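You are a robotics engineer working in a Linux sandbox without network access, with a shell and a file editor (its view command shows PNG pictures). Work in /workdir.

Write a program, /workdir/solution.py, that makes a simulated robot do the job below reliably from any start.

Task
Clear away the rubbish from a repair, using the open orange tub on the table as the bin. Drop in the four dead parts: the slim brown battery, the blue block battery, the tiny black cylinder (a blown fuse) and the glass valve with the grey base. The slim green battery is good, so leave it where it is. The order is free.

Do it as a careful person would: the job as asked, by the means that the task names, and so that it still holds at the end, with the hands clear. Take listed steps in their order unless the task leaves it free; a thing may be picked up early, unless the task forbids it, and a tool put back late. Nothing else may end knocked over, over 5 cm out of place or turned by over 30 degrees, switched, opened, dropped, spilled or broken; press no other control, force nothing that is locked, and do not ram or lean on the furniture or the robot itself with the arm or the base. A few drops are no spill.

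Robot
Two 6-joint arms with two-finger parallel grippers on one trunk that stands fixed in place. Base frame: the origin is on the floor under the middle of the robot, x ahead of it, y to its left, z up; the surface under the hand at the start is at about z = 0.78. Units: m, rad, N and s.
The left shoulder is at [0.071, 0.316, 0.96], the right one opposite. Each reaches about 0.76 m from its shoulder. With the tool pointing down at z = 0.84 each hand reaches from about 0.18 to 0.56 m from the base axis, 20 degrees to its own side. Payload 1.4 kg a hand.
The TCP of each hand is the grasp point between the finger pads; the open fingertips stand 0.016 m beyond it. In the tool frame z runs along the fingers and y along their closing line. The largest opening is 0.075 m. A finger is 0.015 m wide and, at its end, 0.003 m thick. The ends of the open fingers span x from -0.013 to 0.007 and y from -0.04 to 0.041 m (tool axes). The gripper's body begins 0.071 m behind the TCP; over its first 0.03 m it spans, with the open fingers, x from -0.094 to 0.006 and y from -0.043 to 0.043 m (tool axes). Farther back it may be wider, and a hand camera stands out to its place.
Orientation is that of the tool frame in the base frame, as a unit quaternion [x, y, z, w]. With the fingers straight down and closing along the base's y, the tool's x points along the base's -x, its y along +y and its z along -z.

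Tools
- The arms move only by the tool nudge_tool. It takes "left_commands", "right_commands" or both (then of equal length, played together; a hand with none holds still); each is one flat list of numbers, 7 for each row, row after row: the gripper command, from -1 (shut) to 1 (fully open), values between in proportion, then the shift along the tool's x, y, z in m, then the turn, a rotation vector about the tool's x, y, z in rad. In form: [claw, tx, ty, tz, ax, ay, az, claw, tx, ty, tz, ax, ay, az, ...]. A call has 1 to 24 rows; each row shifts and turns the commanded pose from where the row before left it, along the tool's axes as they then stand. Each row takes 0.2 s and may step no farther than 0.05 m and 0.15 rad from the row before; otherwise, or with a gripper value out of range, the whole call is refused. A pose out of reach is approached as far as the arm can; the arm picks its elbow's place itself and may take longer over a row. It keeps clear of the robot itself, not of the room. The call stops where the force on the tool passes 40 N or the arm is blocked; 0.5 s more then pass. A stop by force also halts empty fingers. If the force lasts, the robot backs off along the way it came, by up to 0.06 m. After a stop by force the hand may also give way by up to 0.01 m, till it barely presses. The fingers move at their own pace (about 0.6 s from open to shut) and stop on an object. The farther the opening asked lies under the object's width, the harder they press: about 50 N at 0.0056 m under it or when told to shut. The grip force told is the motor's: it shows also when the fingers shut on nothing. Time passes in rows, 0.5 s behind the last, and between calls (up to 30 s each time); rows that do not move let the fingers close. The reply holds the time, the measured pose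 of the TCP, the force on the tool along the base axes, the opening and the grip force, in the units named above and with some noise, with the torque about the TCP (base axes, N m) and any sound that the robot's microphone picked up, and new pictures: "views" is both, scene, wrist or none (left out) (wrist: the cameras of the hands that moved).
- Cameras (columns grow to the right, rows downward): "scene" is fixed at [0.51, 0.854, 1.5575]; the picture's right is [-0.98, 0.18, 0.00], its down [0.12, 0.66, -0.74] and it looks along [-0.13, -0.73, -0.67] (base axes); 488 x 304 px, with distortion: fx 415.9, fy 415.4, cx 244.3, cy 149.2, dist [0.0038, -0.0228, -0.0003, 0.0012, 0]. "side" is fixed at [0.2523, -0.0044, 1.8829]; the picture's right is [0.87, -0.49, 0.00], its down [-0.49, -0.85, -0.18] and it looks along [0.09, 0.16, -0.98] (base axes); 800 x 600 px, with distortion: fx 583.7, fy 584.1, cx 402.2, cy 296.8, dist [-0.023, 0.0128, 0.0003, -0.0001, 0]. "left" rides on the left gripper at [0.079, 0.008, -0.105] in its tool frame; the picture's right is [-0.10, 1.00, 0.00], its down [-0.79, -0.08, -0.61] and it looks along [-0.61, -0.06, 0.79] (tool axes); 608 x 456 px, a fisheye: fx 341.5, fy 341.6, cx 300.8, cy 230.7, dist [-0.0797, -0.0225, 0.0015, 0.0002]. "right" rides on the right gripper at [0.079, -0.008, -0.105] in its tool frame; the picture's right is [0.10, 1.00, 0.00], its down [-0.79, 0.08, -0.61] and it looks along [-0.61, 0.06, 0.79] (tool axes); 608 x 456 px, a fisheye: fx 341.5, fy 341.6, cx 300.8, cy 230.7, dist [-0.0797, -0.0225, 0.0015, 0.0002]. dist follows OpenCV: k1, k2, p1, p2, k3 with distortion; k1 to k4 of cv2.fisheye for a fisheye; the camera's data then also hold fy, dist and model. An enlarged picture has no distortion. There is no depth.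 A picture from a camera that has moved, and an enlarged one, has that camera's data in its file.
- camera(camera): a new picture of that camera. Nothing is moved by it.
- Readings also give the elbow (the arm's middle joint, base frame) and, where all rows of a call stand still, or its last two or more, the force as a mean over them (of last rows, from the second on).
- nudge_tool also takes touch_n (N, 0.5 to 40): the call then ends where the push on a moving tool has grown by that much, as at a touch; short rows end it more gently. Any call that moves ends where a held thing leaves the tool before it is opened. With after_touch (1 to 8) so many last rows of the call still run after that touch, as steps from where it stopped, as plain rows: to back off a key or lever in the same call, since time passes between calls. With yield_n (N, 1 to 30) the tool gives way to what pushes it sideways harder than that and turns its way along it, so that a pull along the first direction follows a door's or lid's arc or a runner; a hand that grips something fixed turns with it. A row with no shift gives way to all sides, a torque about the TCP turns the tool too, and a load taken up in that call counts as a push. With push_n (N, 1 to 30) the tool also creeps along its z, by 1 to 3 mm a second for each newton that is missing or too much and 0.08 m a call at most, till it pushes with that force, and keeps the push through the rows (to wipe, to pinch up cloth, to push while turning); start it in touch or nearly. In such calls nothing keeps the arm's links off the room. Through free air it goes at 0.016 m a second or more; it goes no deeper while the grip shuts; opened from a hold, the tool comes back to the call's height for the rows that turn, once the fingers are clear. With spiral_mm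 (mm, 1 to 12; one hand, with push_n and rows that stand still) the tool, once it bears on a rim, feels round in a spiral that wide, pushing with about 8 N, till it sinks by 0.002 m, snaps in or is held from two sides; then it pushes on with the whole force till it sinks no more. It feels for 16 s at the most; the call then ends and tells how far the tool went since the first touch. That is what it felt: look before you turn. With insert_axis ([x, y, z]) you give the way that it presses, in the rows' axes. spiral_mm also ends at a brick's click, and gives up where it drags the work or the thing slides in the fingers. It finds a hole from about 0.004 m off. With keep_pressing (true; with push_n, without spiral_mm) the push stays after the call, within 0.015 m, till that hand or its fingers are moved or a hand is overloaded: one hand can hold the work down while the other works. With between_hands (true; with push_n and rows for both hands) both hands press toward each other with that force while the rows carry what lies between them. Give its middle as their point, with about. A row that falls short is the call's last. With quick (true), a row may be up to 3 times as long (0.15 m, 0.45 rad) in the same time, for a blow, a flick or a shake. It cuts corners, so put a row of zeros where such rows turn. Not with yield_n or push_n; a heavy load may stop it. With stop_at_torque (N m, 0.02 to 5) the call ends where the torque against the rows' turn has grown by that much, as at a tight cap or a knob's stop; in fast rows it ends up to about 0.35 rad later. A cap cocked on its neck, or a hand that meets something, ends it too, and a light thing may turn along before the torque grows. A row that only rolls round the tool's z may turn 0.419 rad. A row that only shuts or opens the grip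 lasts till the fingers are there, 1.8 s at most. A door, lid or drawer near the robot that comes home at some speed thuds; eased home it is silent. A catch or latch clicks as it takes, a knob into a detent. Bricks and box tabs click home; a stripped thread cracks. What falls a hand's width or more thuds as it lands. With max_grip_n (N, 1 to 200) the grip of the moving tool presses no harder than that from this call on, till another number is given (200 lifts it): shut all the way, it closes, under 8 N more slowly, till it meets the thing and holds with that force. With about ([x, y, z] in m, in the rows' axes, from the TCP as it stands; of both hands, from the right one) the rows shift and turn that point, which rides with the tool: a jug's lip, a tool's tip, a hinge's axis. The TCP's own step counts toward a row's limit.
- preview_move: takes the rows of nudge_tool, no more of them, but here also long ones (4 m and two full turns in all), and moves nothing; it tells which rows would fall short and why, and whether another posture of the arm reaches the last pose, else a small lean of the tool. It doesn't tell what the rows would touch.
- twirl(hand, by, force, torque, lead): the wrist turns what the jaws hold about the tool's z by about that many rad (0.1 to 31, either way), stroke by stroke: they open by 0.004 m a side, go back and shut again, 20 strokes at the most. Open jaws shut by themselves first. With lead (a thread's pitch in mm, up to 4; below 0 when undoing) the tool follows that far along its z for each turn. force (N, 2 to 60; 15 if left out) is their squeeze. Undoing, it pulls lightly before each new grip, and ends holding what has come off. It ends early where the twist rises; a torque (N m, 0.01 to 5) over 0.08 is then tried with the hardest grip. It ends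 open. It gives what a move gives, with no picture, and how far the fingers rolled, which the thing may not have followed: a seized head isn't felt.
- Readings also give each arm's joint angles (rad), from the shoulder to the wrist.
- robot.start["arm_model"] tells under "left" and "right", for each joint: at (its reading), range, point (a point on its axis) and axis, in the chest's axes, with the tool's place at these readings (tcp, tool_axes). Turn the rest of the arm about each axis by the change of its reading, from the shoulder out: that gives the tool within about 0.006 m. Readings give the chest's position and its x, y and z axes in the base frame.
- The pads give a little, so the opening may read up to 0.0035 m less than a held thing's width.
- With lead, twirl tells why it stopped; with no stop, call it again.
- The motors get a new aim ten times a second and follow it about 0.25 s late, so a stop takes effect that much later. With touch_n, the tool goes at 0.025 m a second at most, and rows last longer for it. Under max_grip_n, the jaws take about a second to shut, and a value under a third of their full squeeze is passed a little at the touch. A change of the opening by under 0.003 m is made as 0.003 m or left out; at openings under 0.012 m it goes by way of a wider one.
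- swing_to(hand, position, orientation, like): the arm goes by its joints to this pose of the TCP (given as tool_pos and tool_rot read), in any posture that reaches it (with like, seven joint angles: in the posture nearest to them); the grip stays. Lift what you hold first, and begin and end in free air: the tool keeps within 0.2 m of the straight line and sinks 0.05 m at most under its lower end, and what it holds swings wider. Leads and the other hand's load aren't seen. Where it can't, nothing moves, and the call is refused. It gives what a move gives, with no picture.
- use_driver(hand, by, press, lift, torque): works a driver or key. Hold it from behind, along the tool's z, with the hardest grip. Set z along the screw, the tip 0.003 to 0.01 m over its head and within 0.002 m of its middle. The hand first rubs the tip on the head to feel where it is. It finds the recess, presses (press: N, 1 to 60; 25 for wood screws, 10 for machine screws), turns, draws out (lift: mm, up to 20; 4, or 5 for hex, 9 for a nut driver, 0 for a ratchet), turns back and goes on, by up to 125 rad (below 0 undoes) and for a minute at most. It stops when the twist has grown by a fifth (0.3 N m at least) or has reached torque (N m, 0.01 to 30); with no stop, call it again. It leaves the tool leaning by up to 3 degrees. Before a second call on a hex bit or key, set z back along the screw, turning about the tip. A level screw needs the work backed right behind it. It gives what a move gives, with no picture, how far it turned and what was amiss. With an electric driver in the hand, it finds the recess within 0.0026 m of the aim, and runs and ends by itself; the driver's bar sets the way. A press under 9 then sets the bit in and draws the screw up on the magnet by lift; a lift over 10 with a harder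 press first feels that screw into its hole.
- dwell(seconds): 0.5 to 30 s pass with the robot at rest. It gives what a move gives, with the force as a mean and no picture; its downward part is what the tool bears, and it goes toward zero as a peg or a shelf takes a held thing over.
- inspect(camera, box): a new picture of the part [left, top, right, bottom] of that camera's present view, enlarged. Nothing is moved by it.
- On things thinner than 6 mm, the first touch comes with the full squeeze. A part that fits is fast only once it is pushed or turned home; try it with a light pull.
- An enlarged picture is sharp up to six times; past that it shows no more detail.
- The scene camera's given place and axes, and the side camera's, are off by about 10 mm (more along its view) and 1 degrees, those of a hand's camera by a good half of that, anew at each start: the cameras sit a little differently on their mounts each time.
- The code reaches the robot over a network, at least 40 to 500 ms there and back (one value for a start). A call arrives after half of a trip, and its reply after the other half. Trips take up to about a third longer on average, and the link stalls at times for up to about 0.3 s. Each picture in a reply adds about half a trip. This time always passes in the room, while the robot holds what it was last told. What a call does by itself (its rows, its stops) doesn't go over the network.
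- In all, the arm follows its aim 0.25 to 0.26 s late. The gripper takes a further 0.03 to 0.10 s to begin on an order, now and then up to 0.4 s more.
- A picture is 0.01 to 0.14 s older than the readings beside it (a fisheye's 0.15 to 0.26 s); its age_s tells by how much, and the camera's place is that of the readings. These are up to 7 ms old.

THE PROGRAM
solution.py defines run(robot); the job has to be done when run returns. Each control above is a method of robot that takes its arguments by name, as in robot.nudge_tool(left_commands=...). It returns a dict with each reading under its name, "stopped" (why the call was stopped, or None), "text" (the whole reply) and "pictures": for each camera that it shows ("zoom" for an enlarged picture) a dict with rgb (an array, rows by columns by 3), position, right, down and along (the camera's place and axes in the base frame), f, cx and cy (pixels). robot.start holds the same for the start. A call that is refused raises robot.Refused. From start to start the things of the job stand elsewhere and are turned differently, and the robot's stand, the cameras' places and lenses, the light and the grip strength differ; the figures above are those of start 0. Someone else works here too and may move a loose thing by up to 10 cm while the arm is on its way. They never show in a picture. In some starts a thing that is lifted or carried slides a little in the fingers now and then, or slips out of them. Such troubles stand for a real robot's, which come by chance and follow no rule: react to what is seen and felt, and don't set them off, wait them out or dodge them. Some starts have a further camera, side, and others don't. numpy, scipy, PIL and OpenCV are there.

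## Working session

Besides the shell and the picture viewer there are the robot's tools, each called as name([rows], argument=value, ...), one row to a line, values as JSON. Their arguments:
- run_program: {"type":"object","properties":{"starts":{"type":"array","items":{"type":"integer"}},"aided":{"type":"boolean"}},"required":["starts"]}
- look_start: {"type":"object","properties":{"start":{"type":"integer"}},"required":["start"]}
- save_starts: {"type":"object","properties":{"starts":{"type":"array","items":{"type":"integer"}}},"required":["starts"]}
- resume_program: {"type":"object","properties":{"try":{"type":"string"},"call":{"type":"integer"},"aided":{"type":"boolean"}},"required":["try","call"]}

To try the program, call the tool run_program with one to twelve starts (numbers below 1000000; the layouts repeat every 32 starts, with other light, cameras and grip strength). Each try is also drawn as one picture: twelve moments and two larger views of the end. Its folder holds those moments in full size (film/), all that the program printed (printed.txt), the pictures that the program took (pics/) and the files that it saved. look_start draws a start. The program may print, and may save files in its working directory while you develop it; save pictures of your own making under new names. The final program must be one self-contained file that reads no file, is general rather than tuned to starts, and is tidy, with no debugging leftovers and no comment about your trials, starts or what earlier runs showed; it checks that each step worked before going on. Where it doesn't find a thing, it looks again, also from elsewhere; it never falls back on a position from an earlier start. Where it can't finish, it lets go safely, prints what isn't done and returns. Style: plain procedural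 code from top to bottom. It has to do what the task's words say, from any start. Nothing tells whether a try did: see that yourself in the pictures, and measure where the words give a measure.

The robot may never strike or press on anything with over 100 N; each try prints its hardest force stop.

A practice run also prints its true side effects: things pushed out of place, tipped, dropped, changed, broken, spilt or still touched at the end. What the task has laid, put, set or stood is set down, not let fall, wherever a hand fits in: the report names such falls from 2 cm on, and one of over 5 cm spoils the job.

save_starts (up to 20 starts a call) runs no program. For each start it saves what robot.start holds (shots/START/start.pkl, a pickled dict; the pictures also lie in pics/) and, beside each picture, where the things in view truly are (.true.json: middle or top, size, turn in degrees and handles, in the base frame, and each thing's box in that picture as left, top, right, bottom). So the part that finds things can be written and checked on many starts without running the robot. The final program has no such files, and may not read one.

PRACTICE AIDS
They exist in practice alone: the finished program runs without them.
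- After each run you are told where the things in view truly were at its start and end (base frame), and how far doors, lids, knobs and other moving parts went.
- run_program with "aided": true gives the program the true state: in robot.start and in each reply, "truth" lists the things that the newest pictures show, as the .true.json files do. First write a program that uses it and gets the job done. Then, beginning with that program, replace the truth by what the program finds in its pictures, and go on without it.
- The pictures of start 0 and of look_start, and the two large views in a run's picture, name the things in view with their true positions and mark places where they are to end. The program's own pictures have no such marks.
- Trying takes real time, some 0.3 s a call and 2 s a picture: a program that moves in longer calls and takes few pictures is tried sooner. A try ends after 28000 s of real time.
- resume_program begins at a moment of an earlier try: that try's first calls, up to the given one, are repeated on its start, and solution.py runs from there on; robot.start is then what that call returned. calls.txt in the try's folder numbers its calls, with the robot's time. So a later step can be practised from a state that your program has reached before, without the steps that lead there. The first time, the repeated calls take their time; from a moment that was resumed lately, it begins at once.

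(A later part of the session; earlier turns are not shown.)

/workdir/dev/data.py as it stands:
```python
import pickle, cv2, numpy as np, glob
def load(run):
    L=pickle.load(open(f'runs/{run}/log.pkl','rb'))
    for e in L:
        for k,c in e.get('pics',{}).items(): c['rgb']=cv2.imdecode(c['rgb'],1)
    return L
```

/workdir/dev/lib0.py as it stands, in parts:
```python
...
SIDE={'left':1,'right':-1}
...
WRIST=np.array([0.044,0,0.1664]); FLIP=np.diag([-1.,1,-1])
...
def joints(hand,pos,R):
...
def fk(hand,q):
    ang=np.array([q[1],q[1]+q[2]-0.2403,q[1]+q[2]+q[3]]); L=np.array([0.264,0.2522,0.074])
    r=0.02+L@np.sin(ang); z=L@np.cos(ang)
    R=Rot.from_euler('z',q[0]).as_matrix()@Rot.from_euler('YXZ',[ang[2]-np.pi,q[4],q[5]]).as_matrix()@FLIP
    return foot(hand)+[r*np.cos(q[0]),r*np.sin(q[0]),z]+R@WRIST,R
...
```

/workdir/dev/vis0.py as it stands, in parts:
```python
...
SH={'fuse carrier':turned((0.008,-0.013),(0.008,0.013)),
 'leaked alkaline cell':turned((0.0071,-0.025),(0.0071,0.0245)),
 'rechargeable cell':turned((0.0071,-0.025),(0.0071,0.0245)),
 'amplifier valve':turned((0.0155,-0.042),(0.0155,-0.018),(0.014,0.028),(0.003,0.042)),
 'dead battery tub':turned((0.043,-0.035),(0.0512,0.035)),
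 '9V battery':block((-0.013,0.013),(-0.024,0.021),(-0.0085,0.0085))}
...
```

View /workdir/dev/v.png

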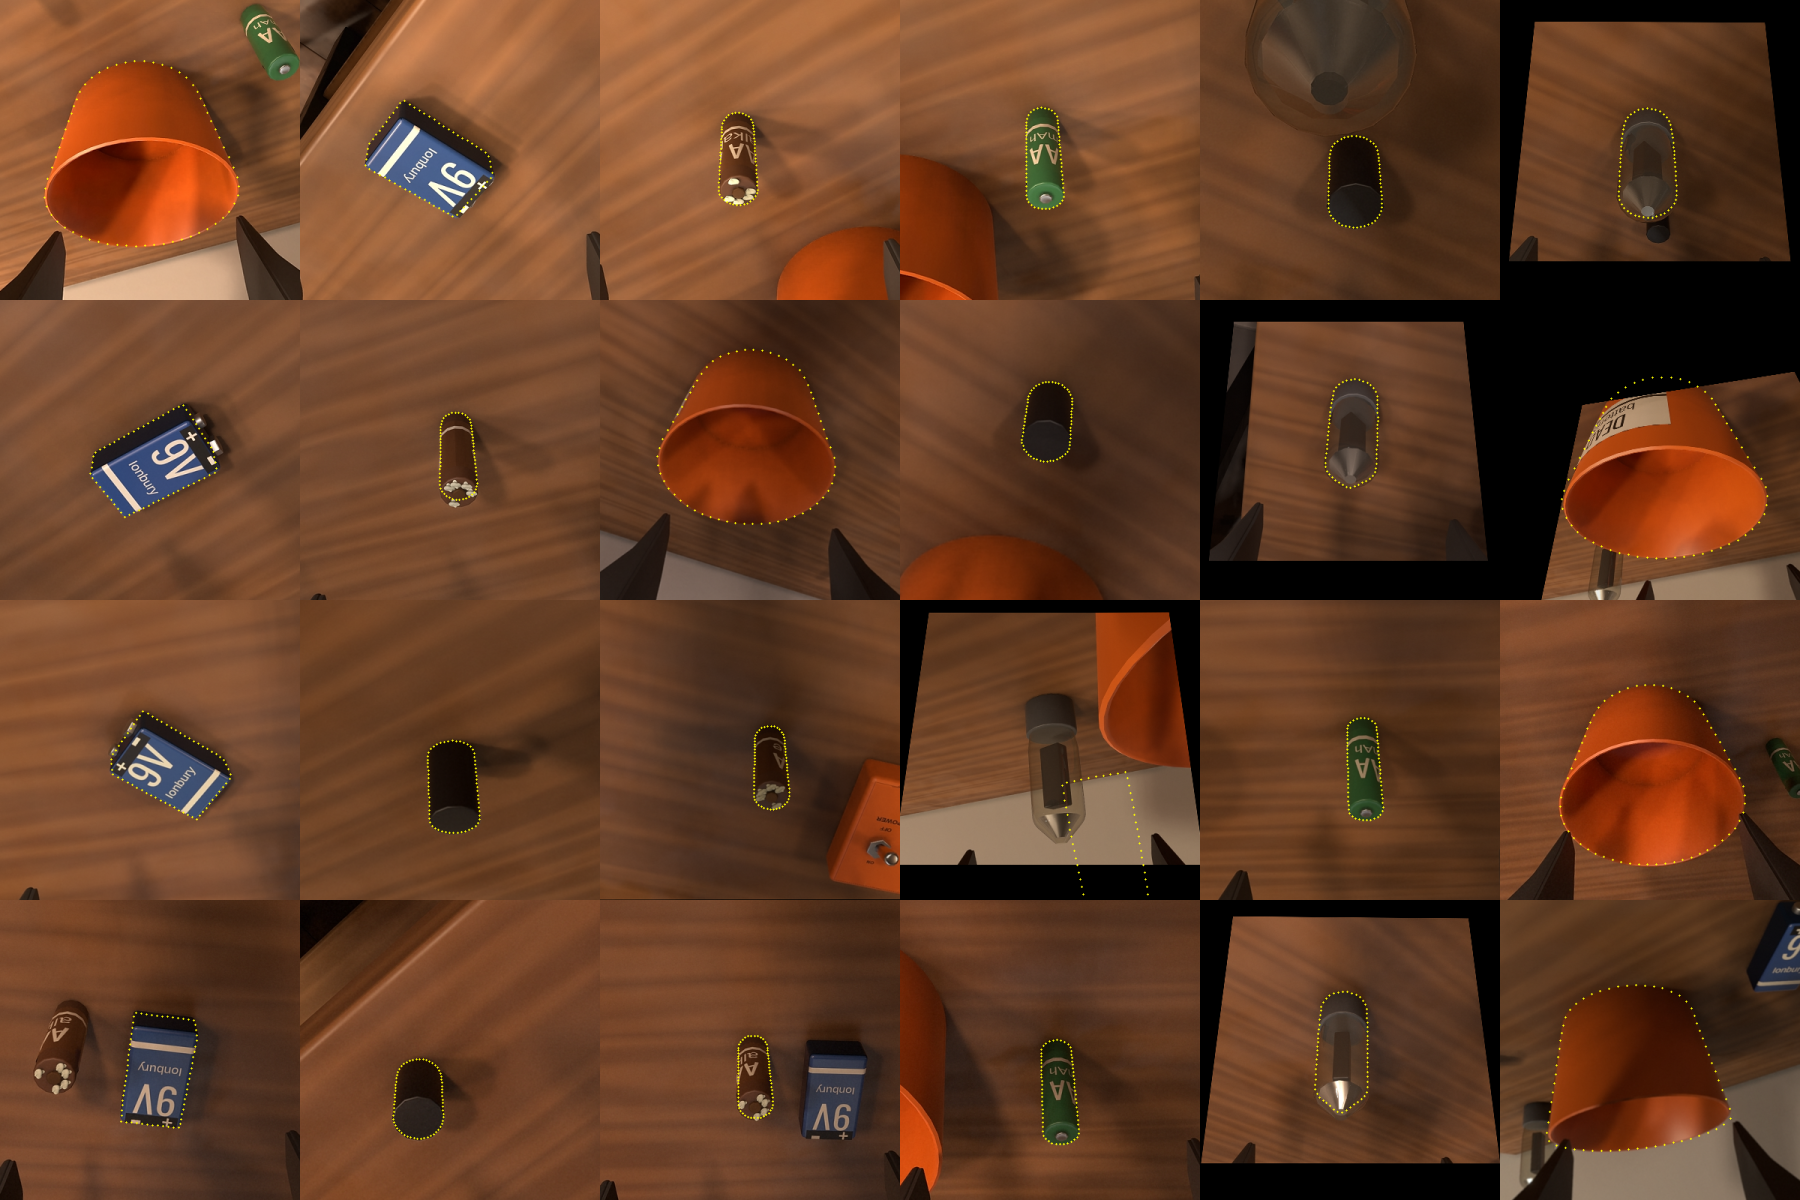

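```bash
cd /workdir; cat > dev/fit2.py <<'E'
import sys; sys.path.insert(0,'dev')
exec(open('dev/lib0.py').read()); exec(open('dev/vis0.py').read())
np.set_printoptions(linewidth=200,suppress=True)
OBS=pickle.load(open('dev/obs.pkl','rb'))
def grav(h,q):
    M=[(0,1.2),(1,0.9),(2,1.1)]
    def U(q):
        ang=np.array([q[1],q[1]+q[2]-0.2403,q[1]+q[2]+q[3]]); z=np.cumsum(np.array([0.264,0.2522,0.074])*np.cos(ang))
        p,R=fk(h,q); g=p+R@[-0.04,0,-0.09]
        return 9.81*(1.4*z[0]/2+1.0*(z[0]+z[1])/2+0.45*z[1]+0.4*z[2]+0.7*g[2])
    return np.array([(U(q+1e-4*np.eye(6)[i])-U(q))/1e-4 for i in range(6)])
for s,obs in OBS.items():
  for h in SIDE:
    ob=[o for o in obs if o['hand']==h and o['sc']>0.5 and o['q']>0.5]
    for o in ob:
        p=np.array(o['now'][h+'_tool_pos']); 
        c=o['cam']; C=np.stack([c['right'],c['down'],c['along']],1)
        R=Rot.from_quat(o['now'][h+'_tool_rot']).as_matrix()
        o['qq']=joints(h,p,R); o['g']=grav(h,o['qq']); o['mp']=R.T@(c['position']-p); o['mR']=R.T@C
        o['v']=C.T@(o['est']-c['position'])
    def pred(x,o,mode):
        q=o['qq']+x[:6]
        if mode>=2: q=q-o['g']*x[12:18]
        if mode>=3: q=q-np.tanh(o['g']/0.05)*x[18:24]
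        p,R=fk(h,q); cp=p+R@(o['mp']+x[6:9]); C=R@Rot.from_rotvec(x[9:12]).as_matrix()@o['mR']
        return C.T@(o['true']-cp)
    for mode in (0,1,2,3):
        def res(x):
            out=[]
            for o in ob:
                v=pred(x,o,mode); out.extend(np.cross(v,o['v']/np.linalg.norm(o['v']))/0.001)
            return np.concatenate([out,x[:6]/0.04,x[6:9]/0.005,x[9:12]/0.01,x[12:18]/np.array([1,.005,.005,.02,.02,.02]),x[18:]/0.02])
        x=np.zeros(24)
        if mode: x=least_squares(res,x,loss='soft_l1',x_scale=0.01).x
        e=np.linalg.norm(res(x)[:3*len(ob)].reshape(-1,3),axis=1)
        print(s,h,len(ob),'mode',mode,'med %.1f p90 %.1f'%(np.median(e),np.percentile(e,90)),*((np.degrees(x[:6]).round(1),(x[6:9]*1000).round(1),np.degrees(x[9:12]).round(1)) if mode else ()),*((np.degrees(x[13:18]).round(2),) if mode>=2 else ()),*((np.degrees(x[19:]).round(2),) if mode>=3 else ()))
    print('    range ratio',{n[:4]:np.round([np.linalg.norm(o['v'])/np.linalg.norm(pred(x,o,3)) for o in ob if o['name']==n and o['tag']=='hoverz'],3).tolist() for n in SH})
E
time python3 dev/fit2.py
```

```text
8 left 29 mode 0 med 5.5 p90 11.0
8 left 29 mode 1 med 1.7 p90 6.0 [ 0.  -0.6  1.1  0.   0.1 -0.4] [-3.3  2.2  1.4] [-0.2  0.2 -0.1]
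8 left 29 mode 2 med 1.7 p90 6.3 [ 0.1  1.  -0.2  0.5  0.2 -0.3] [-1.2  1.8 -0.1] [-0.2 -0.  -0.1] [-0.08  0.06 -0.25  0.25  0.  ]
8 left 29 mode 3 med 1.6 p90 6.3 [ 0.   0.6 -0.3  0.4  0.2 -0.3] [-1.1  1.8  1. ] [-0.2 -0.  -0.1] [-0.07  0.08 -0.18 -0.18  0.  ] [ 0.16 -0.07  0.1   0.18  0.05]
    range ratio {'fuse': [], 'leak': [1.074, 0.996], 'rech': [1.02, 1.012], 'ampl': [], 'dead': [0.974, 0.969], '9V b': [1.058, 1.044]}
8 right 22 mode 0 med 7.6 p90 14.7
8 right 22 mode 1 med 1.1 p90 2.2 [-1.1  0.5  0.3  0.2  2.  -1.6] [-1.4  1.4  6. ] [0.9 0.4 0. ]
8 right 22 mode 2 med 0.9 p90 2.5 [-1.1  0.7  0.3 -0.2  2.  -1.6] [-1.1  1.9  4.2] [1.  0.3 0. ] [-0.01  0.04  0.49 -0.81 -0.02]
8 right 22 mode 3 med 0.9 p90 2.5 [-1.1  0.7  0.3 -0.2  2.  -1.6] [-1.1  2.   3.6] [1.  0.3 0. ] [-0.01  0.03  0.45 -0.54 -0.01] [ 0.16  0.06 -0.04 -0.09 -0.3 ]
    range ratio {'fuse': [1.071, 1.067], 'leak': [], 'rech': [], 'ampl': [1.024, 1.013], 'dead': [], '9V b': []}
23 left 18 mode 0 med 4.2 p90 8.1
23 left 18 mode 1 med 1.1 p90 4.3 [-0.1 -0.3  0.7 -0.9 -0.2 -0.2] [ 4.5 -0.3 -0.6] [ 0.3 -0.4  0. ]
23 left 18 mode 2 med 1.1 p90 3.5 [ 0.1 -0.9  1.3 -1.  -0.5 -0.3] [ 0.6 -1.7 -2.9] [-0.   0.2  0.1] [ 0.02  0.05 -1.21 -0.8  -0.01]
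23 left 18 mode 3 med 1.1 p90 3.4 [ 0.1 -0.8  1.2 -0.9 -0.5 -0.3] [ 0.5 -1.7 -3.1] [-0.   0.2  0.1] [ 0.03  0.04 -1.18 -0.73 -0.01] [-0.19  0.27 -0.21 -0.03 -0.15]
    range ratio {'fuse': [], 'leak': [1.014, 1.031], 'rech': [], 'ampl': [], 'dead': [], '9V b': [1.045, 1.042]}
23 right 30 mode 0 med 17.6 p90 33.3
23 right 30 mode 1 med 1.7 p90 5.7 [ 0.6 -0.5 -0.1 -1.5 -0.8 -2.6] [16.1 -1.8 -7.6] [ 0.4 -2.5  0.1]
23 right 30 mode 2 med 1.5 p90 3.9 [ 0.7 -2.5  1.1 -1.9 -1.1 -2.6] [ 8.1 -3.4 -9. ] [ 0.2 -1.   0.2] [ 0.1   0.06 -1.08  2.59  0.02]
23 right 30 mode 3 med 1.6 p90 3.0 [ 0.9 -3.4  0.8 -1.5 -1.3 -2.8] [ 6.6 -4.5 -4.6] [-0.  -0.8  0.2] [ 0.16  0.15 -0.63 -0.06  0.01] [-0.52  0.2  -0.34  0.86  0.15]
    range ratio {'fuse': [1.067, 1.071], 'leak': [], 'rech': [], 'ampl': [1.054, 1.035], 'dead': [0.988, 0.999], '9V b': []}
22 left 26 mode 0 med 11.2 p90 19.0
22 left 26 mode 1 med 1.3 p90 3.4 [ 0.5  0.6 -0.2  0.4 -1.3 -0.8] [  7.5  -4.9 -13.6] [-0.1 -0.1  0.2]
22 left 26 mode 2 med 1.3 p90 3.2 [ 0.5 -1.  -0.4  0.4 -1.3 -0.9] [ 6.8 -4.9 -9.3] [-0.1 -0.1  0.2] [ 0.07  0.15  0.41  0.49 -0.03]
22 left 26 mode 3 med 1.3 p90 2.9 [ 0.5 -1.1 -0.4  0.4 -1.3 -0.8] [ 6.9 -4.9 -7.8] [-0.  -0.1  0.2] [ 0.08  0.17  0.56 -0.19 -0.03] [-0.25 -0.11  0.09  0.21 -0.57]
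    range ratio {'fuse': [1.041, 1.036], 'leak': [0.997, 1.007], 'rech': [1.02, 1.026], 'ampl': [], 'dead': [0.974, 0.969], '9V b': [1.031, 1.036]}
22 right 6 mode 0 med 10.5 p90 13.1
22 right 6 mode 1 med 0.6 p90 1.7 [ 0.7  1.  -2.   0.4 -1.1  1.3] [-1.   2.3 -3.2] [ 0.3 -0.1 -0.1]
22 right 6 mode 2 med 0.7 p90 1.6 [ 0.7 -0.5 -0.7 -0.1 -1.   1.4] [-1.   1.6 -1.3] [ 0.2 -0.2 -0.1] [ 0.08 -0.06  0.04  0.22 -0.02]
22 right 6 mode 3 med 0.6 p90 1.6 [ 0.7 -0.5 -0.6  0.1 -1.1  1.4] [ 0.4  1.6 -0.8] [ 0.1 -0.  -0.1] [ 0.08 -0.05  0.05  0.08 -0.01] [-0.13 -0.16  0.02  0.34 -0.27]
    range ratio {'fuse': [], 'leak': [], 'rech': [], 'ampl': [], 'dead': [], '9V b': []}
10 left 24 mode 0 med 19.1 p90 43.3
10 left 24 mode 1 med 3.2 p90 27.9 [ 0.1  1.6 -2.8  2.4 -2.5  0.5] [ 3.1 -5.8 -3.4] [-4.7  2.6  0.1]
10 left 24 mode 2 med 2.8 p90 26.0 [ 0.   8.4 -6.7  5.5 -2.5  0.6] [21.5 -4.7 -2.4] [-4.6  0.2  0.1] [-0.34 -0.3  -1.68  0.01 -0.04]
10 left 24 mode 3 med 2.7 p90 26.1 [ 0.4  6.  -4.7  5.1 -5.2  0.2] [11.8 -4.1 -4. ] [-7.1 -0.1  0.1] [-0.24 -0.21 -1.63  0.11 -0.04] [ 0.6  -0.58  0.58 -4.63 -0.99]
    range ratio {'fuse': [1.059, 1.064], 'leak': [0.992, 1.055], 'rech': [1.021], 'ampl': [], 'dead': [0.98, 0.978], '9V b': [1.037, 1.061]}
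10 right 8 mode 0 med 25.5 p90 32.5
10 right 8 mode 1 med 0.7 p90 1.5 [-0.9  1.8 -2.1 -0.8  3.7  0.2] [ 10.7  -1.7 -10.9] [ 0.1 -0.3  0. ]
10 right 8 mode 2 med 0.8 p90 1.6 [-0.9 -0.9 -0.9 -1.   3.8  0.1] [ 8.1 -3.6 -4.3] [ 0.  -0.   0.1] [ 0.11  0.04  0.43 -0.19 -0.02]
10 right 8 mode 3 med 0.8 p90 1.5 [-0.9 -0.8 -0.7 -0.8  3.8  0.1] [ 8.  -3.7 -4.2] [ 0.  -0.   0.1] [ 0.12  0.05  0.45 -0.19 -0.02] [-0.2  -0.18 -0.2  -0.01 -0.42]
    range ratio {'fuse': [], 'leak': [], 'rech': [], 'ampl': [1.038, 1.054], 'dead': [], '9V b': []}
20 left 25 mode 0 med 18.1 p90 28.4
20 left 25 mode 1 med 2.5 p90 5.2 [-0.1  0.7 -1.   2.   1.2 -4.3] [ 6.7  0.7 -3.3] [-0.  -0.2  0.1]
20 left 25 mode 2 med 1.9 p90 4.4 [-0.2  4.9 -5.3  3.8  1.3 -4.3] [ 9.7 -0.1 -5. ] [-0.2 -0.9  0.2] [-0.18  0.06  1.13 -2.14 -0.01]
20 left 25 mode 3 med 2.0 p90 4.4 [-0.2  4.5 -4.6  3.2  1.3 -4.2] [ 9.4 -0.1 -6.1] [-0.2 -0.9  0.2] [-0.18  0.06  1.01 -0.83 -0.01] [ 0.57 -0.57  0.51 -0.31 -0.26]
    range ratio {'fuse': [], 'leak': [1.003, 1.017], 'rech': [], 'ampl': [], 'dead': [0.966, 0.949], '9V b': [1.145, 1.181]}
20 right 18 mode 0 med 8.3 p90 20.9
20 right 18 mode 1 med 0.9 p90 1.7 [ 1.  -0.2  0.9 -1.7 -3.1  0.8] [  2.4   1.6 -12.1] [ 0.4  0.3 -0.1]
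20 right 18 mode 2 med 1.0 p90 1.6 [ 1.  -1.6  1.8 -2.3 -3.1  0.9] [  1.6   1.8 -10.5] [ 0.4  0.3 -0.1] [ 0.05  0.07 -0.23  0.11 -0.01]
20 right 18 mode 3 med 1.0 p90 1.6 [ 1.  -1.5  1.7 -2.  -3.1  0.9] [ 1.8  1.8 -9.7] [ 0.4  0.3 -0.1] [ 0.06  0.06 -0.17 -0.01 -0.01] [-0.33  0.36 -0.4   0.07 -0.12]
    range ratio {'fuse': [1.056, 1.035], 'leak': [], 'rech': [], 'ampl': [], 'dead': [], '9V b': []}
6 left 25 mode 0 med 16.6 p90 29.0
6 left 25 mode 1 med 4.8 p90 9.5 [ 0.2  1.9 -3.3  4.7  1.3  1.7] [-14.2  -1.3  -4.2] [-0.8  2.3 -0.1]
6 left 25 mode 2 med 2.8 p90 7.5 [ 0.2  9.6 -0.9  4.7  1.2  1.7] [  0.3   0.3 -14.6] [-0.7 -0.5 -0.1] [-0.37 -1.16  1.33 -6.28 -0.01]
6 left 25 mode 3 med 2.4 p90 7.5 [ 0.3 10.3 -0.4  3.9  1.1  1.6] [ -0.4  -0.7 -21.6] [-0.9 -0.4 -0.1] [-0.41 -1.25  0.82 -0.62 -0.01] [ 0.64 -0.1   0.56 -1.58 -0.21]
    range ratio {'fuse': [], 'leak': [0.989], 'rech': [1.02, 0.995], 'ampl': [], 'dead': [0.962, 0.952], '9V b': [1.01, 1.027]}
6 right 19 mode 0 med 6.8 p90 11.3
6 right 19 mode 1 med 1.6 p90 2.2 [ 0.4  0.3  0.1 -1.2 -0.5  1.3] [ 7.9  0.8 -2.6] [-0.2 -0.7 -0.1]
6 right 19 mode 2 med 1.1 p90 2.0 [ 0.3 -1.9  1.3 -2.  -0.3  1.4] [ 1.8  1.6 -4.4] [-0.   0.3 -0.1] [ 0.09  0.14 -0.48  0.39 -0.02]
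6 right 19 mode 3 med 1.2 p90 1.9 [ 0.3 -1.8  1.1 -1.6 -0.3  1.4] [ 1.7  1.5 -3.1] [-0.   0.4 -0.1] [ 0.11  0.13 -0.41  0.03 -0.02] [-0.37  0.25 -0.34  0.15 -0.44]
    range ratio {'fuse': [1.053, 1.053], 'leak': [], 'rech': [], 'ampl': [1.079], 'dead': [], '9V b': []}
real	0m16.623s
user	0m16.582s
sys	0m0.073s
```

```bash
cd /workdir; cat > dev/fit3.py <<'E'
src=open('dev/fit2.py').read(); exec(src[:src.index('for s,obs')])
for s,h in ((10,'left'),(6,'left'),(20,'left'),(23,'right')):
    ob=[o for o in OBS[s] if o['hand']==h and o['sc']>0.5 and o['q']>0.5]
    ts=sorted({o['now']['t'] for o in ob}); print(s,h)
    for t in ts:
        oo=[o for o in ob if o['now']['t']==t]; o=oo[0]; c=o['cam']
        p=np.array(o['now'][h+'_tool_pos']); R=Rot.from_quat(o['now'][h+'_tool_rot']).as_matrix(); q=joints(h,p,R); W=p-R@WRIST
        def res(x):
            D=Rot.from_rotvec(x[:3]).as_matrix(); cp=W+x[3:]+D@(c['position']-W); out=[]
            for o in oo:
                v=D@(o['est']-c['position']); out.extend(np.cross(o['true']-cp,v/np.linalg.norm(v))/0.001)
                if o['tag']=='hoverz' or 'tub' in o['name']: out.extend(((D@o['R'])[:2,2])/0.03)
            return np.concatenate([out,x[3:]/0.004,x[:3]/0.1])
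        r=least_squares(res,np.zeros(6),x_scale=0.01)
        print('  t',t,o['tag'],len(oo),'q',q.round(2),'g',grav(h,q)[1:].round(2),'rot(tool)',np.degrees(R.T@r.x[:3]).round(1),'shift',(1000*r.x[3:]).round(0),'res %.1f'%np.abs(r.fun).max())
E
python3 dev/fit3.py
```

```text
10 left
  t 11.1 survey 3 q [-0.09 -0.3   1.69  1.29  0.    0.02] g [-2.73 -5.2  -0.55  0.    0.  ] rot(tool) [-1.   3.6 -0.2] shift [ 5. -0. -0.] res 1.3
  t 13.1 survey 1 q [-0.81 -0.3   1.71  1.3  -0.   -0.  ] g [-2.68 -5.19 -0.54  0.   -0.  ] rot(tool) [-2.2  3.9 -0.5] shift [-0.  0. -0.] res 0.7
  t 16.8 survey 2 q [-0.71  0.11  1.37  1.42  0.34 -1.9 ] g [-6.03 -5.11 -0.31  0.2  -0.  ] rot(tool) [-0.1 -6.7 -7.5] shift [ 39. -18. -78.] res 19.5
  t 18.3 survey 1 q [-0.7   0.6   0.87  1.4   0.32 -1.91] g [-9.86 -5.13 -0.36  0.18 -0.  ] rot(tool) [-6.   2.6  2.7] shift [ 0. -0. -0.] res 0.9
  t 30.1 hover 2 q [-0.07  0.87  0.6   1.29 -0.01  0.01] g [-11.66  -5.25  -0.48  -0.     0.  ] rot(tool) [-0.5  3.3 -0.5] shift [-1. -0. -3.] res 1.1
  t 31.9 hover 2 q [-0.07  0.96  0.73  1.07 -0.   -0.  ] g [-12.39  -5.51  -0.47  -0.     0.  ] rot(tool) [-0.3  3.   0.9] shift [-1. -1. -1.] res 0.5
  t 35.3 hover 2 q [ 0.16  0.37  1.42  1.15  0.   -0.01] g [-8.34 -5.31 -0.24  0.   -0.  ] rot(tool) [ 0.4 -1.   1.2] shift [ 0. -2.  3.] res 0.9
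  t 37.0 hover 2 q [0.16 0.46 1.65 0.86 0.   0.  ] g [-8.79 -5.06 -0.2   0.    0.  ] rot(tool) [ 0.2  2.7 -1.7] shift [ 1.  1. -1.] res 0.5
  t 40.9 hover 2 q [-0.61  0.39  1.43  1.15  0.01  0.01] g [-8.44 -5.28 -0.2   0.   -0.  ] rot(tool) [-1.4  3.9  0.2] shift [5. 3. 2.] res 4.4
  t 42.7 hoverz 1 q [-0.61  0.44  1.61  0.89  0.01 -0.  ] g [-8.76 -5.16 -0.24  0.   -0.  ] rot(tool) [-2.1  3.3  0.5] shift [1. 1. 0.] res 0.6
  t 46.2 hover 2 q [ 0.07  0.29  1.5   1.18 -0.   -0.  ] g [-7.67 -5.27 -0.2  -0.    0.  ] rot(tool) [-0.   3.1  0.1] shift [1. 0. 1.] res 0.9
  t 47.9 hoverz 1 q [ 0.07  0.34  1.72  0.89 -0.   -0.  ] g [-7.95 -5.14 -0.23 -0.    0.  ] rot(tool) [-0.   2.7 -0. ] shift [ 1. -1.  0.] res 0.5
  t 51.2 hover 1 q [ 0.09  0.87  0.61  1.18 -0.    0.  ] g [-11.82  -5.38  -0.59  -0.     0.  ] rot(tool) [0.4 7.  4.6] shift [-2.  1. -2.] res 1.2
  t 53.0 hover 2 q [0.09 1.   0.71 1.01 0.   0.  ] g [-12.64  -5.56  -0.52   0.    -0.  ] rot(tool) [0.1 3.8 0.4] shift [-0. -1. -2.] res 0.7
6 left
  t 11.8 survey 1 q [-0.1  -0.29  1.7   1.29  0.    0.01] g [-2.78 -5.2  -0.55  0.    0.  ] rot(tool) [-1.6  1.   0.8] shift [-0.  0. -0.] res 0.3
  t 14.0 survey 1 q [-0.81 -0.3   1.7   1.3   0.01  0.01] g [-2.75 -5.2  -0.54  0.   -0.  ] rot(tool) [-3.1  3.4 -0.4] shift [ 0.  0. -0.] res 0.7
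  t 17.9 survey 2 q [-0.71  0.11  1.37  1.42  0.34 -1.9 ] g [-6.07 -5.11 -0.31  0.2  -0.  ] rot(tool) [ 2.9  1.  -0. ] shift [ 3. -4. -6.] res 1.4
  t 19.7 survey 1 q [-0.7   0.6   0.87  1.4   0.32 -1.91] g [-9.86 -5.13 -0.36  0.18 -0.  ] rot(tool) [ 1.6  0.5 -8.8] shift [-2.  1. -0.] res 1.5
  t 28.3 survey 1 q [-0.31  0.6   0.87  1.4  -0.3   1.89] g [-9.92 -5.14 -0.35 -0.17  0.  ] rot(tool) [-2.3 -1.  -3.4] shift [-2.  3. -0.] res 2.5
  t 32.6 hover 4 q [-0.45  0.92  0.49  1.35 -0.01  0.02] g [-11.86  -5.15  -0.47  -0.01   0.  ] rot(tool) [-2.5  3.2 -1.9] shift [ 3.  0. -6.] res 2.1
  t 34.6 hover 3 q [-0.46  0.97  0.69  1.08  0.   -0.  ] g [-12.44  -5.51  -0.49   0.    -0.  ] rot(tool) [-2.7  2.  -1.4] shift [ 3.  2. -4.] res 1.0
  t 38.3 hover 2 q [-0.21  0.43  1.39  1.16  0.01 -0.  ] g [-8.76 -5.26 -0.19  0.   -0.  ] rot(tool) [-1.   0.6 -2.6] shift [1. 6. 4.] res 1.4
  t 40.3 hoverz 1 q [-0.2   0.48  1.6   0.87  0.    0.  ] g [-8.99 -5.12 -0.22  0.   -0.  ] rot(tool) [-0.2 -2.5  0.2] shift [-12.   9. -10.] res 6.3
  t 43.8 hover 1 q [-0.2   0.92  0.48  1.31 -0.    0.  ] g [-11.9   -5.18  -0.52  -0.     0.  ] rot(tool) [-2.8  6.6  2.4] shift [-0.  2. -2.] res 1.8
  t 45.8 hover 2 q [-0.2   0.99  0.7   1.06 -0.    0.  ] g [-12.55  -5.5   -0.47  -0.     0.  ] rot(tool) [-1.9  2.4 -2.1] shift [2. 1. 2.] res 1.2
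  t 48.7 hover 3 q [-0.14  0.84  0.66  1.31 -0.   -0.  ] g [-11.52  -5.23  -0.39  -0.     0.  ] rot(tool) [-1.5  1.7 -2. ] shift [1. 1. 2.] res 0.9
  t 50.7 hover 3 q [-0.14  0.89  0.86  1.03 -0.    0.  ] g [-12.03  -5.5   -0.44  -0.     0.  ] rot(tool) [-1.4  1.4 -0.6] shift [ 0.  2. -2.] res 1.9
20 left
  t 15.0 survey 1 q [-0.8  -0.31  1.71  1.3  -0.01  0.  ] g [-2.63 -5.19 -0.54 -0.    0.  ] rot(tool) [-2.1 -0.5  0.4] shift [0. 0. 0.] res 0.3
  t 19.3 survey 2 q [-0.72  0.11  1.36  1.43  0.35 -1.88] g [-6.04 -5.1  -0.31  0.2  -0.  ] rot(tool) [1.8 1.3 5.5] shift [-0. -1. -2.] res 1.2
  t 21.3 survey 3 q [-0.7   0.61  0.85  1.41  0.31 -1.9 ] g [-9.93 -5.12 -0.36  0.18 -0.  ] rot(tool) [2.  1.3 5.5] shift [-0. -3. -1.] res 2.2
  t 30.1 survey 3 q [-0.3   0.62  0.87  1.41 -0.29  1.89] g [-9.99 -5.13 -0.33 -0.17  0.  ] rot(tool) [-1.4 -1.5  4.3] shift [ 2. -4. -3.] res 1.8
  t 34.7 hover 3 q [-0.39  0.66  1.22  0.45 -0.01  0.02] g [-11.15  -6.01  -0.95  -0.     0.  ] rot(tool) [-1.5  2.6  4.5] shift [-0. -0. -4.] res 1.0
  t 37.2 hover 3 q [-0.4   0.93  1.01  0.39 -0.   -0.  ] g [-12.71  -5.96  -0.93  -0.    -0.  ] rot(tool) [-1.3  2.5  4.5] shift [ 1.  1. -5.] res 1.2
  t 41.0 hover 4 q [-0.26  0.71  1.07  0.75  0.   -0.  ] g [-11.27  -5.81  -0.74   0.    -0.  ] rot(tool) [-1.2  2.4  4.2] shift [-3. -2. -2.] res 1.4
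  t 43.5 hover 3 q [-0.26  0.96  0.95  0.66  0.   -0.  ] g [-12.63  -5.75  -0.7    0.    -0.  ] rot(tool) [-0.8  2.9  3.3] shift [-2. -1. -1.] res 2.0
  t 47.4 hover 2 q [-0.12  0.78  0.76  1.32  0.    0.01] g [-11.13  -5.23  -0.35   0.    -0.  ] rot(tool) [-0.6  2.4  4.3] shift [ 1. -1. -0.] res 0.7
  t 49.8 hoverz 1 q [-0.12  0.87  0.89  1.09  0.    0.  ] g [-11.83  -5.42  -0.36   0.    -0.  ] rot(tool) [-0.9  2.2  0.9] shift [-0. -1.  0.] res 0.5
23 right
  t 53.1 survey 2 q [ 0.1  -0.3   1.71  1.29  0.    0.02] g [-2.68 -5.2  -0.55  0.    0.  ] rot(tool) [ 0.8 -3.   2. ] shift [-4. -3.  9.] res 2.2
  t 55.6 survey 3 q [ 0.81 -0.3   1.71  1.3  -0.   -0.02] g [-2.68 -5.2  -0.54 -0.   -0.  ] rot(tool) [ 1.5 -3.3  2.8] shift [-7. -0.  8.] res 2.1
  t 59.8 survey 3 q [ 0.7   0.13  1.33  1.44 -0.34  1.9 ] g [-6.21 -5.08 -0.31 -0.2   0.  ] rot(tool) [3.6 0.9 2.8] shift [-10.  -3.  11.] res 4.3
  t 61.9 survey 3 q [ 0.7   0.59  0.89  1.4  -0.32  1.9 ] g [-9.83 -5.14 -0.34 -0.18  0.  ] rot(tool) [ 7.3 -2.3  6.5] shift [  0. -19. -34.] res 8.4
  t 70.7 survey 2 q [ 0.3   0.63  0.83  1.42  0.31 -1.89] g [-10.08  -5.11  -0.35   0.18  -0.  ] rot(tool) [-1.1 -0.8  3.3] shift [-0.  0.  2.] res 0.7
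  t 75.3 hover 3 q [ 0.49  0.87  0.58  1.31  0.01 -0.01] g [-11.65  -5.22  -0.47   0.    -0.  ] rot(tool) [-0.5 -2.9  2.6] shift [ -7. -10.   8.] res 2.6
  t 77.7 hover 3 q [ 0.5   0.94  0.75  1.04  0.   -0.  ] g [-12.34  -5.53  -0.49   0.    -0.  ] rot(tool) [-0.6 -2.7  2.4] shift [-6. -8.  8.] res 2.1
  t 81.6 hover 3 q [ 0.53  0.65  1.02  1.29 -0.01  0.01] g [-10.35  -5.23  -0.2   -0.     0.  ] rot(tool) [ 0.7 -2.1  0.9] shift [-4. -1.  8.] res 2.2
  t 84.1 hover 2 q [ 0.53  0.69  1.22  1.04 -0.01  0.  ] g [-10.63  -5.28  -0.23  -0.     0.  ] rot(tool) [-0.7 -2.6  1.5] shift [-3. -5.  5.] res 2.5
  t 88.4 hover 3 q [ 0.19  0.78  0.63  1.48  0.01 -0.  ] g [-10.91  -4.98  -0.3    0.    -0.  ] rot(tool) [ 0.3 -1.8  2.4] shift [-2. -3. 10.] res 2.4
  t 90.9 hover 3 q [0.18 0.76 1.03 1.12 0.01 0.  ] g [-11.14  -5.36  -0.29   0.    -0.  ] rot(tool) [-0.4 -2.   2.1] shift [-4. -4.  9.] res 2.6
```

```bash
cd /workdir
python3 - <<'E'
import pickle
L=pickle.load(open('/workdir/runs/006_start22/log.pkl','rb'))
for e in L:
    t=[t for t in e['truth'] or [] if 'tub' in t['name']]
    if e['tag']!='hoverz': print(e['tag'],e.get('name'),e['now']['t'],e['now']['left_tool_pos'],t[0]['centre'] if t else None)
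E
```

```text
scene None 9.6 [0.1718, 0.5857, 1.0355] [0.694, 0.186, 0.815]
survey None 13.2 [0.2948, 0.2734, 1.076] [0.694, 0.186, 0.815]
survey None 15.8 [0.2232, 0.1316, 1.0757] [0.694, 0.186, 0.815]
survey None 20.4 [0.3927, 0.1418, 1.0974] [0.694, 0.186, 0.815]
survey None 22.5 [0.482, 0.0626, 1.0536] [0.694, 0.186, 0.815]
survey None 31.5 [0.495, 0.0718, 1.0538] [0.694, 0.186, 0.815]
hover dead battery tub 36.2 [0.6104, 0.1973, 0.9605] [0.694, 0.186, 0.815]
hover dead battery tub 39.0 [0.653, 0.1951, 0.8866] [0.618, 0.183, 0.815]
hover 9V battery 43.4 [0.4431, 0.2711, 0.9555] [0.618, 0.183, 0.815]
hover 9V battery 46.0 [0.4554, 0.2696, 0.8872] [0.618, 0.183, 0.815]
hover fuse carrier 50.6 [0.534, 0.0443, 0.9517] [0.618, 0.183, 0.815]
hover fuse carrier 53.3 [0.5708, 0.0211, 0.8736] [0.618, 0.183, 0.815]
hover leaked alkaline cell 59.4 [0.4434, 0.4452, 0.9707] [0.618, 0.183, 0.815]
hover leaked alkaline cell 62.1 [0.4633, 0.452, 0.9092] [0.618, 0.183, 0.815]
hover amplifier valve 67.8 [0.6205, 0.1104, 0.958] [0.618, 0.183, 0.815]
hover amplifier valve 70.6 [0.666, 0.0917, 0.8858] [0.618, 0.183, 0.815]
hover rechargeable cell 75.5 [0.5834, 0.3389, 0.9723] [0.618, 0.183, 0.815]
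hover rechargeable cell 78.2 [0.61, 0.3401, 0.8889] [0.618, 0.183, 0.815]
survey None 88.1 [0.1735, 0.5836, 1.0362] [0.618, 0.183, 0.815]
survey None 90.7 [0.1734, 0.5835, 1.0361] [0.618, 0.183, 0.815]
survey None 95.0 [0.1732, 0.5835, 1.0363] [0.618, 0.183, 0.815]
survey None 97.2 [0.1731, 0.5835, 1.0362] [0.618, 0.183, 0.815]
survey None 106.0 [0.1729, 0.5833, 1.0361] [0.618, 0.183, 0.815]
```

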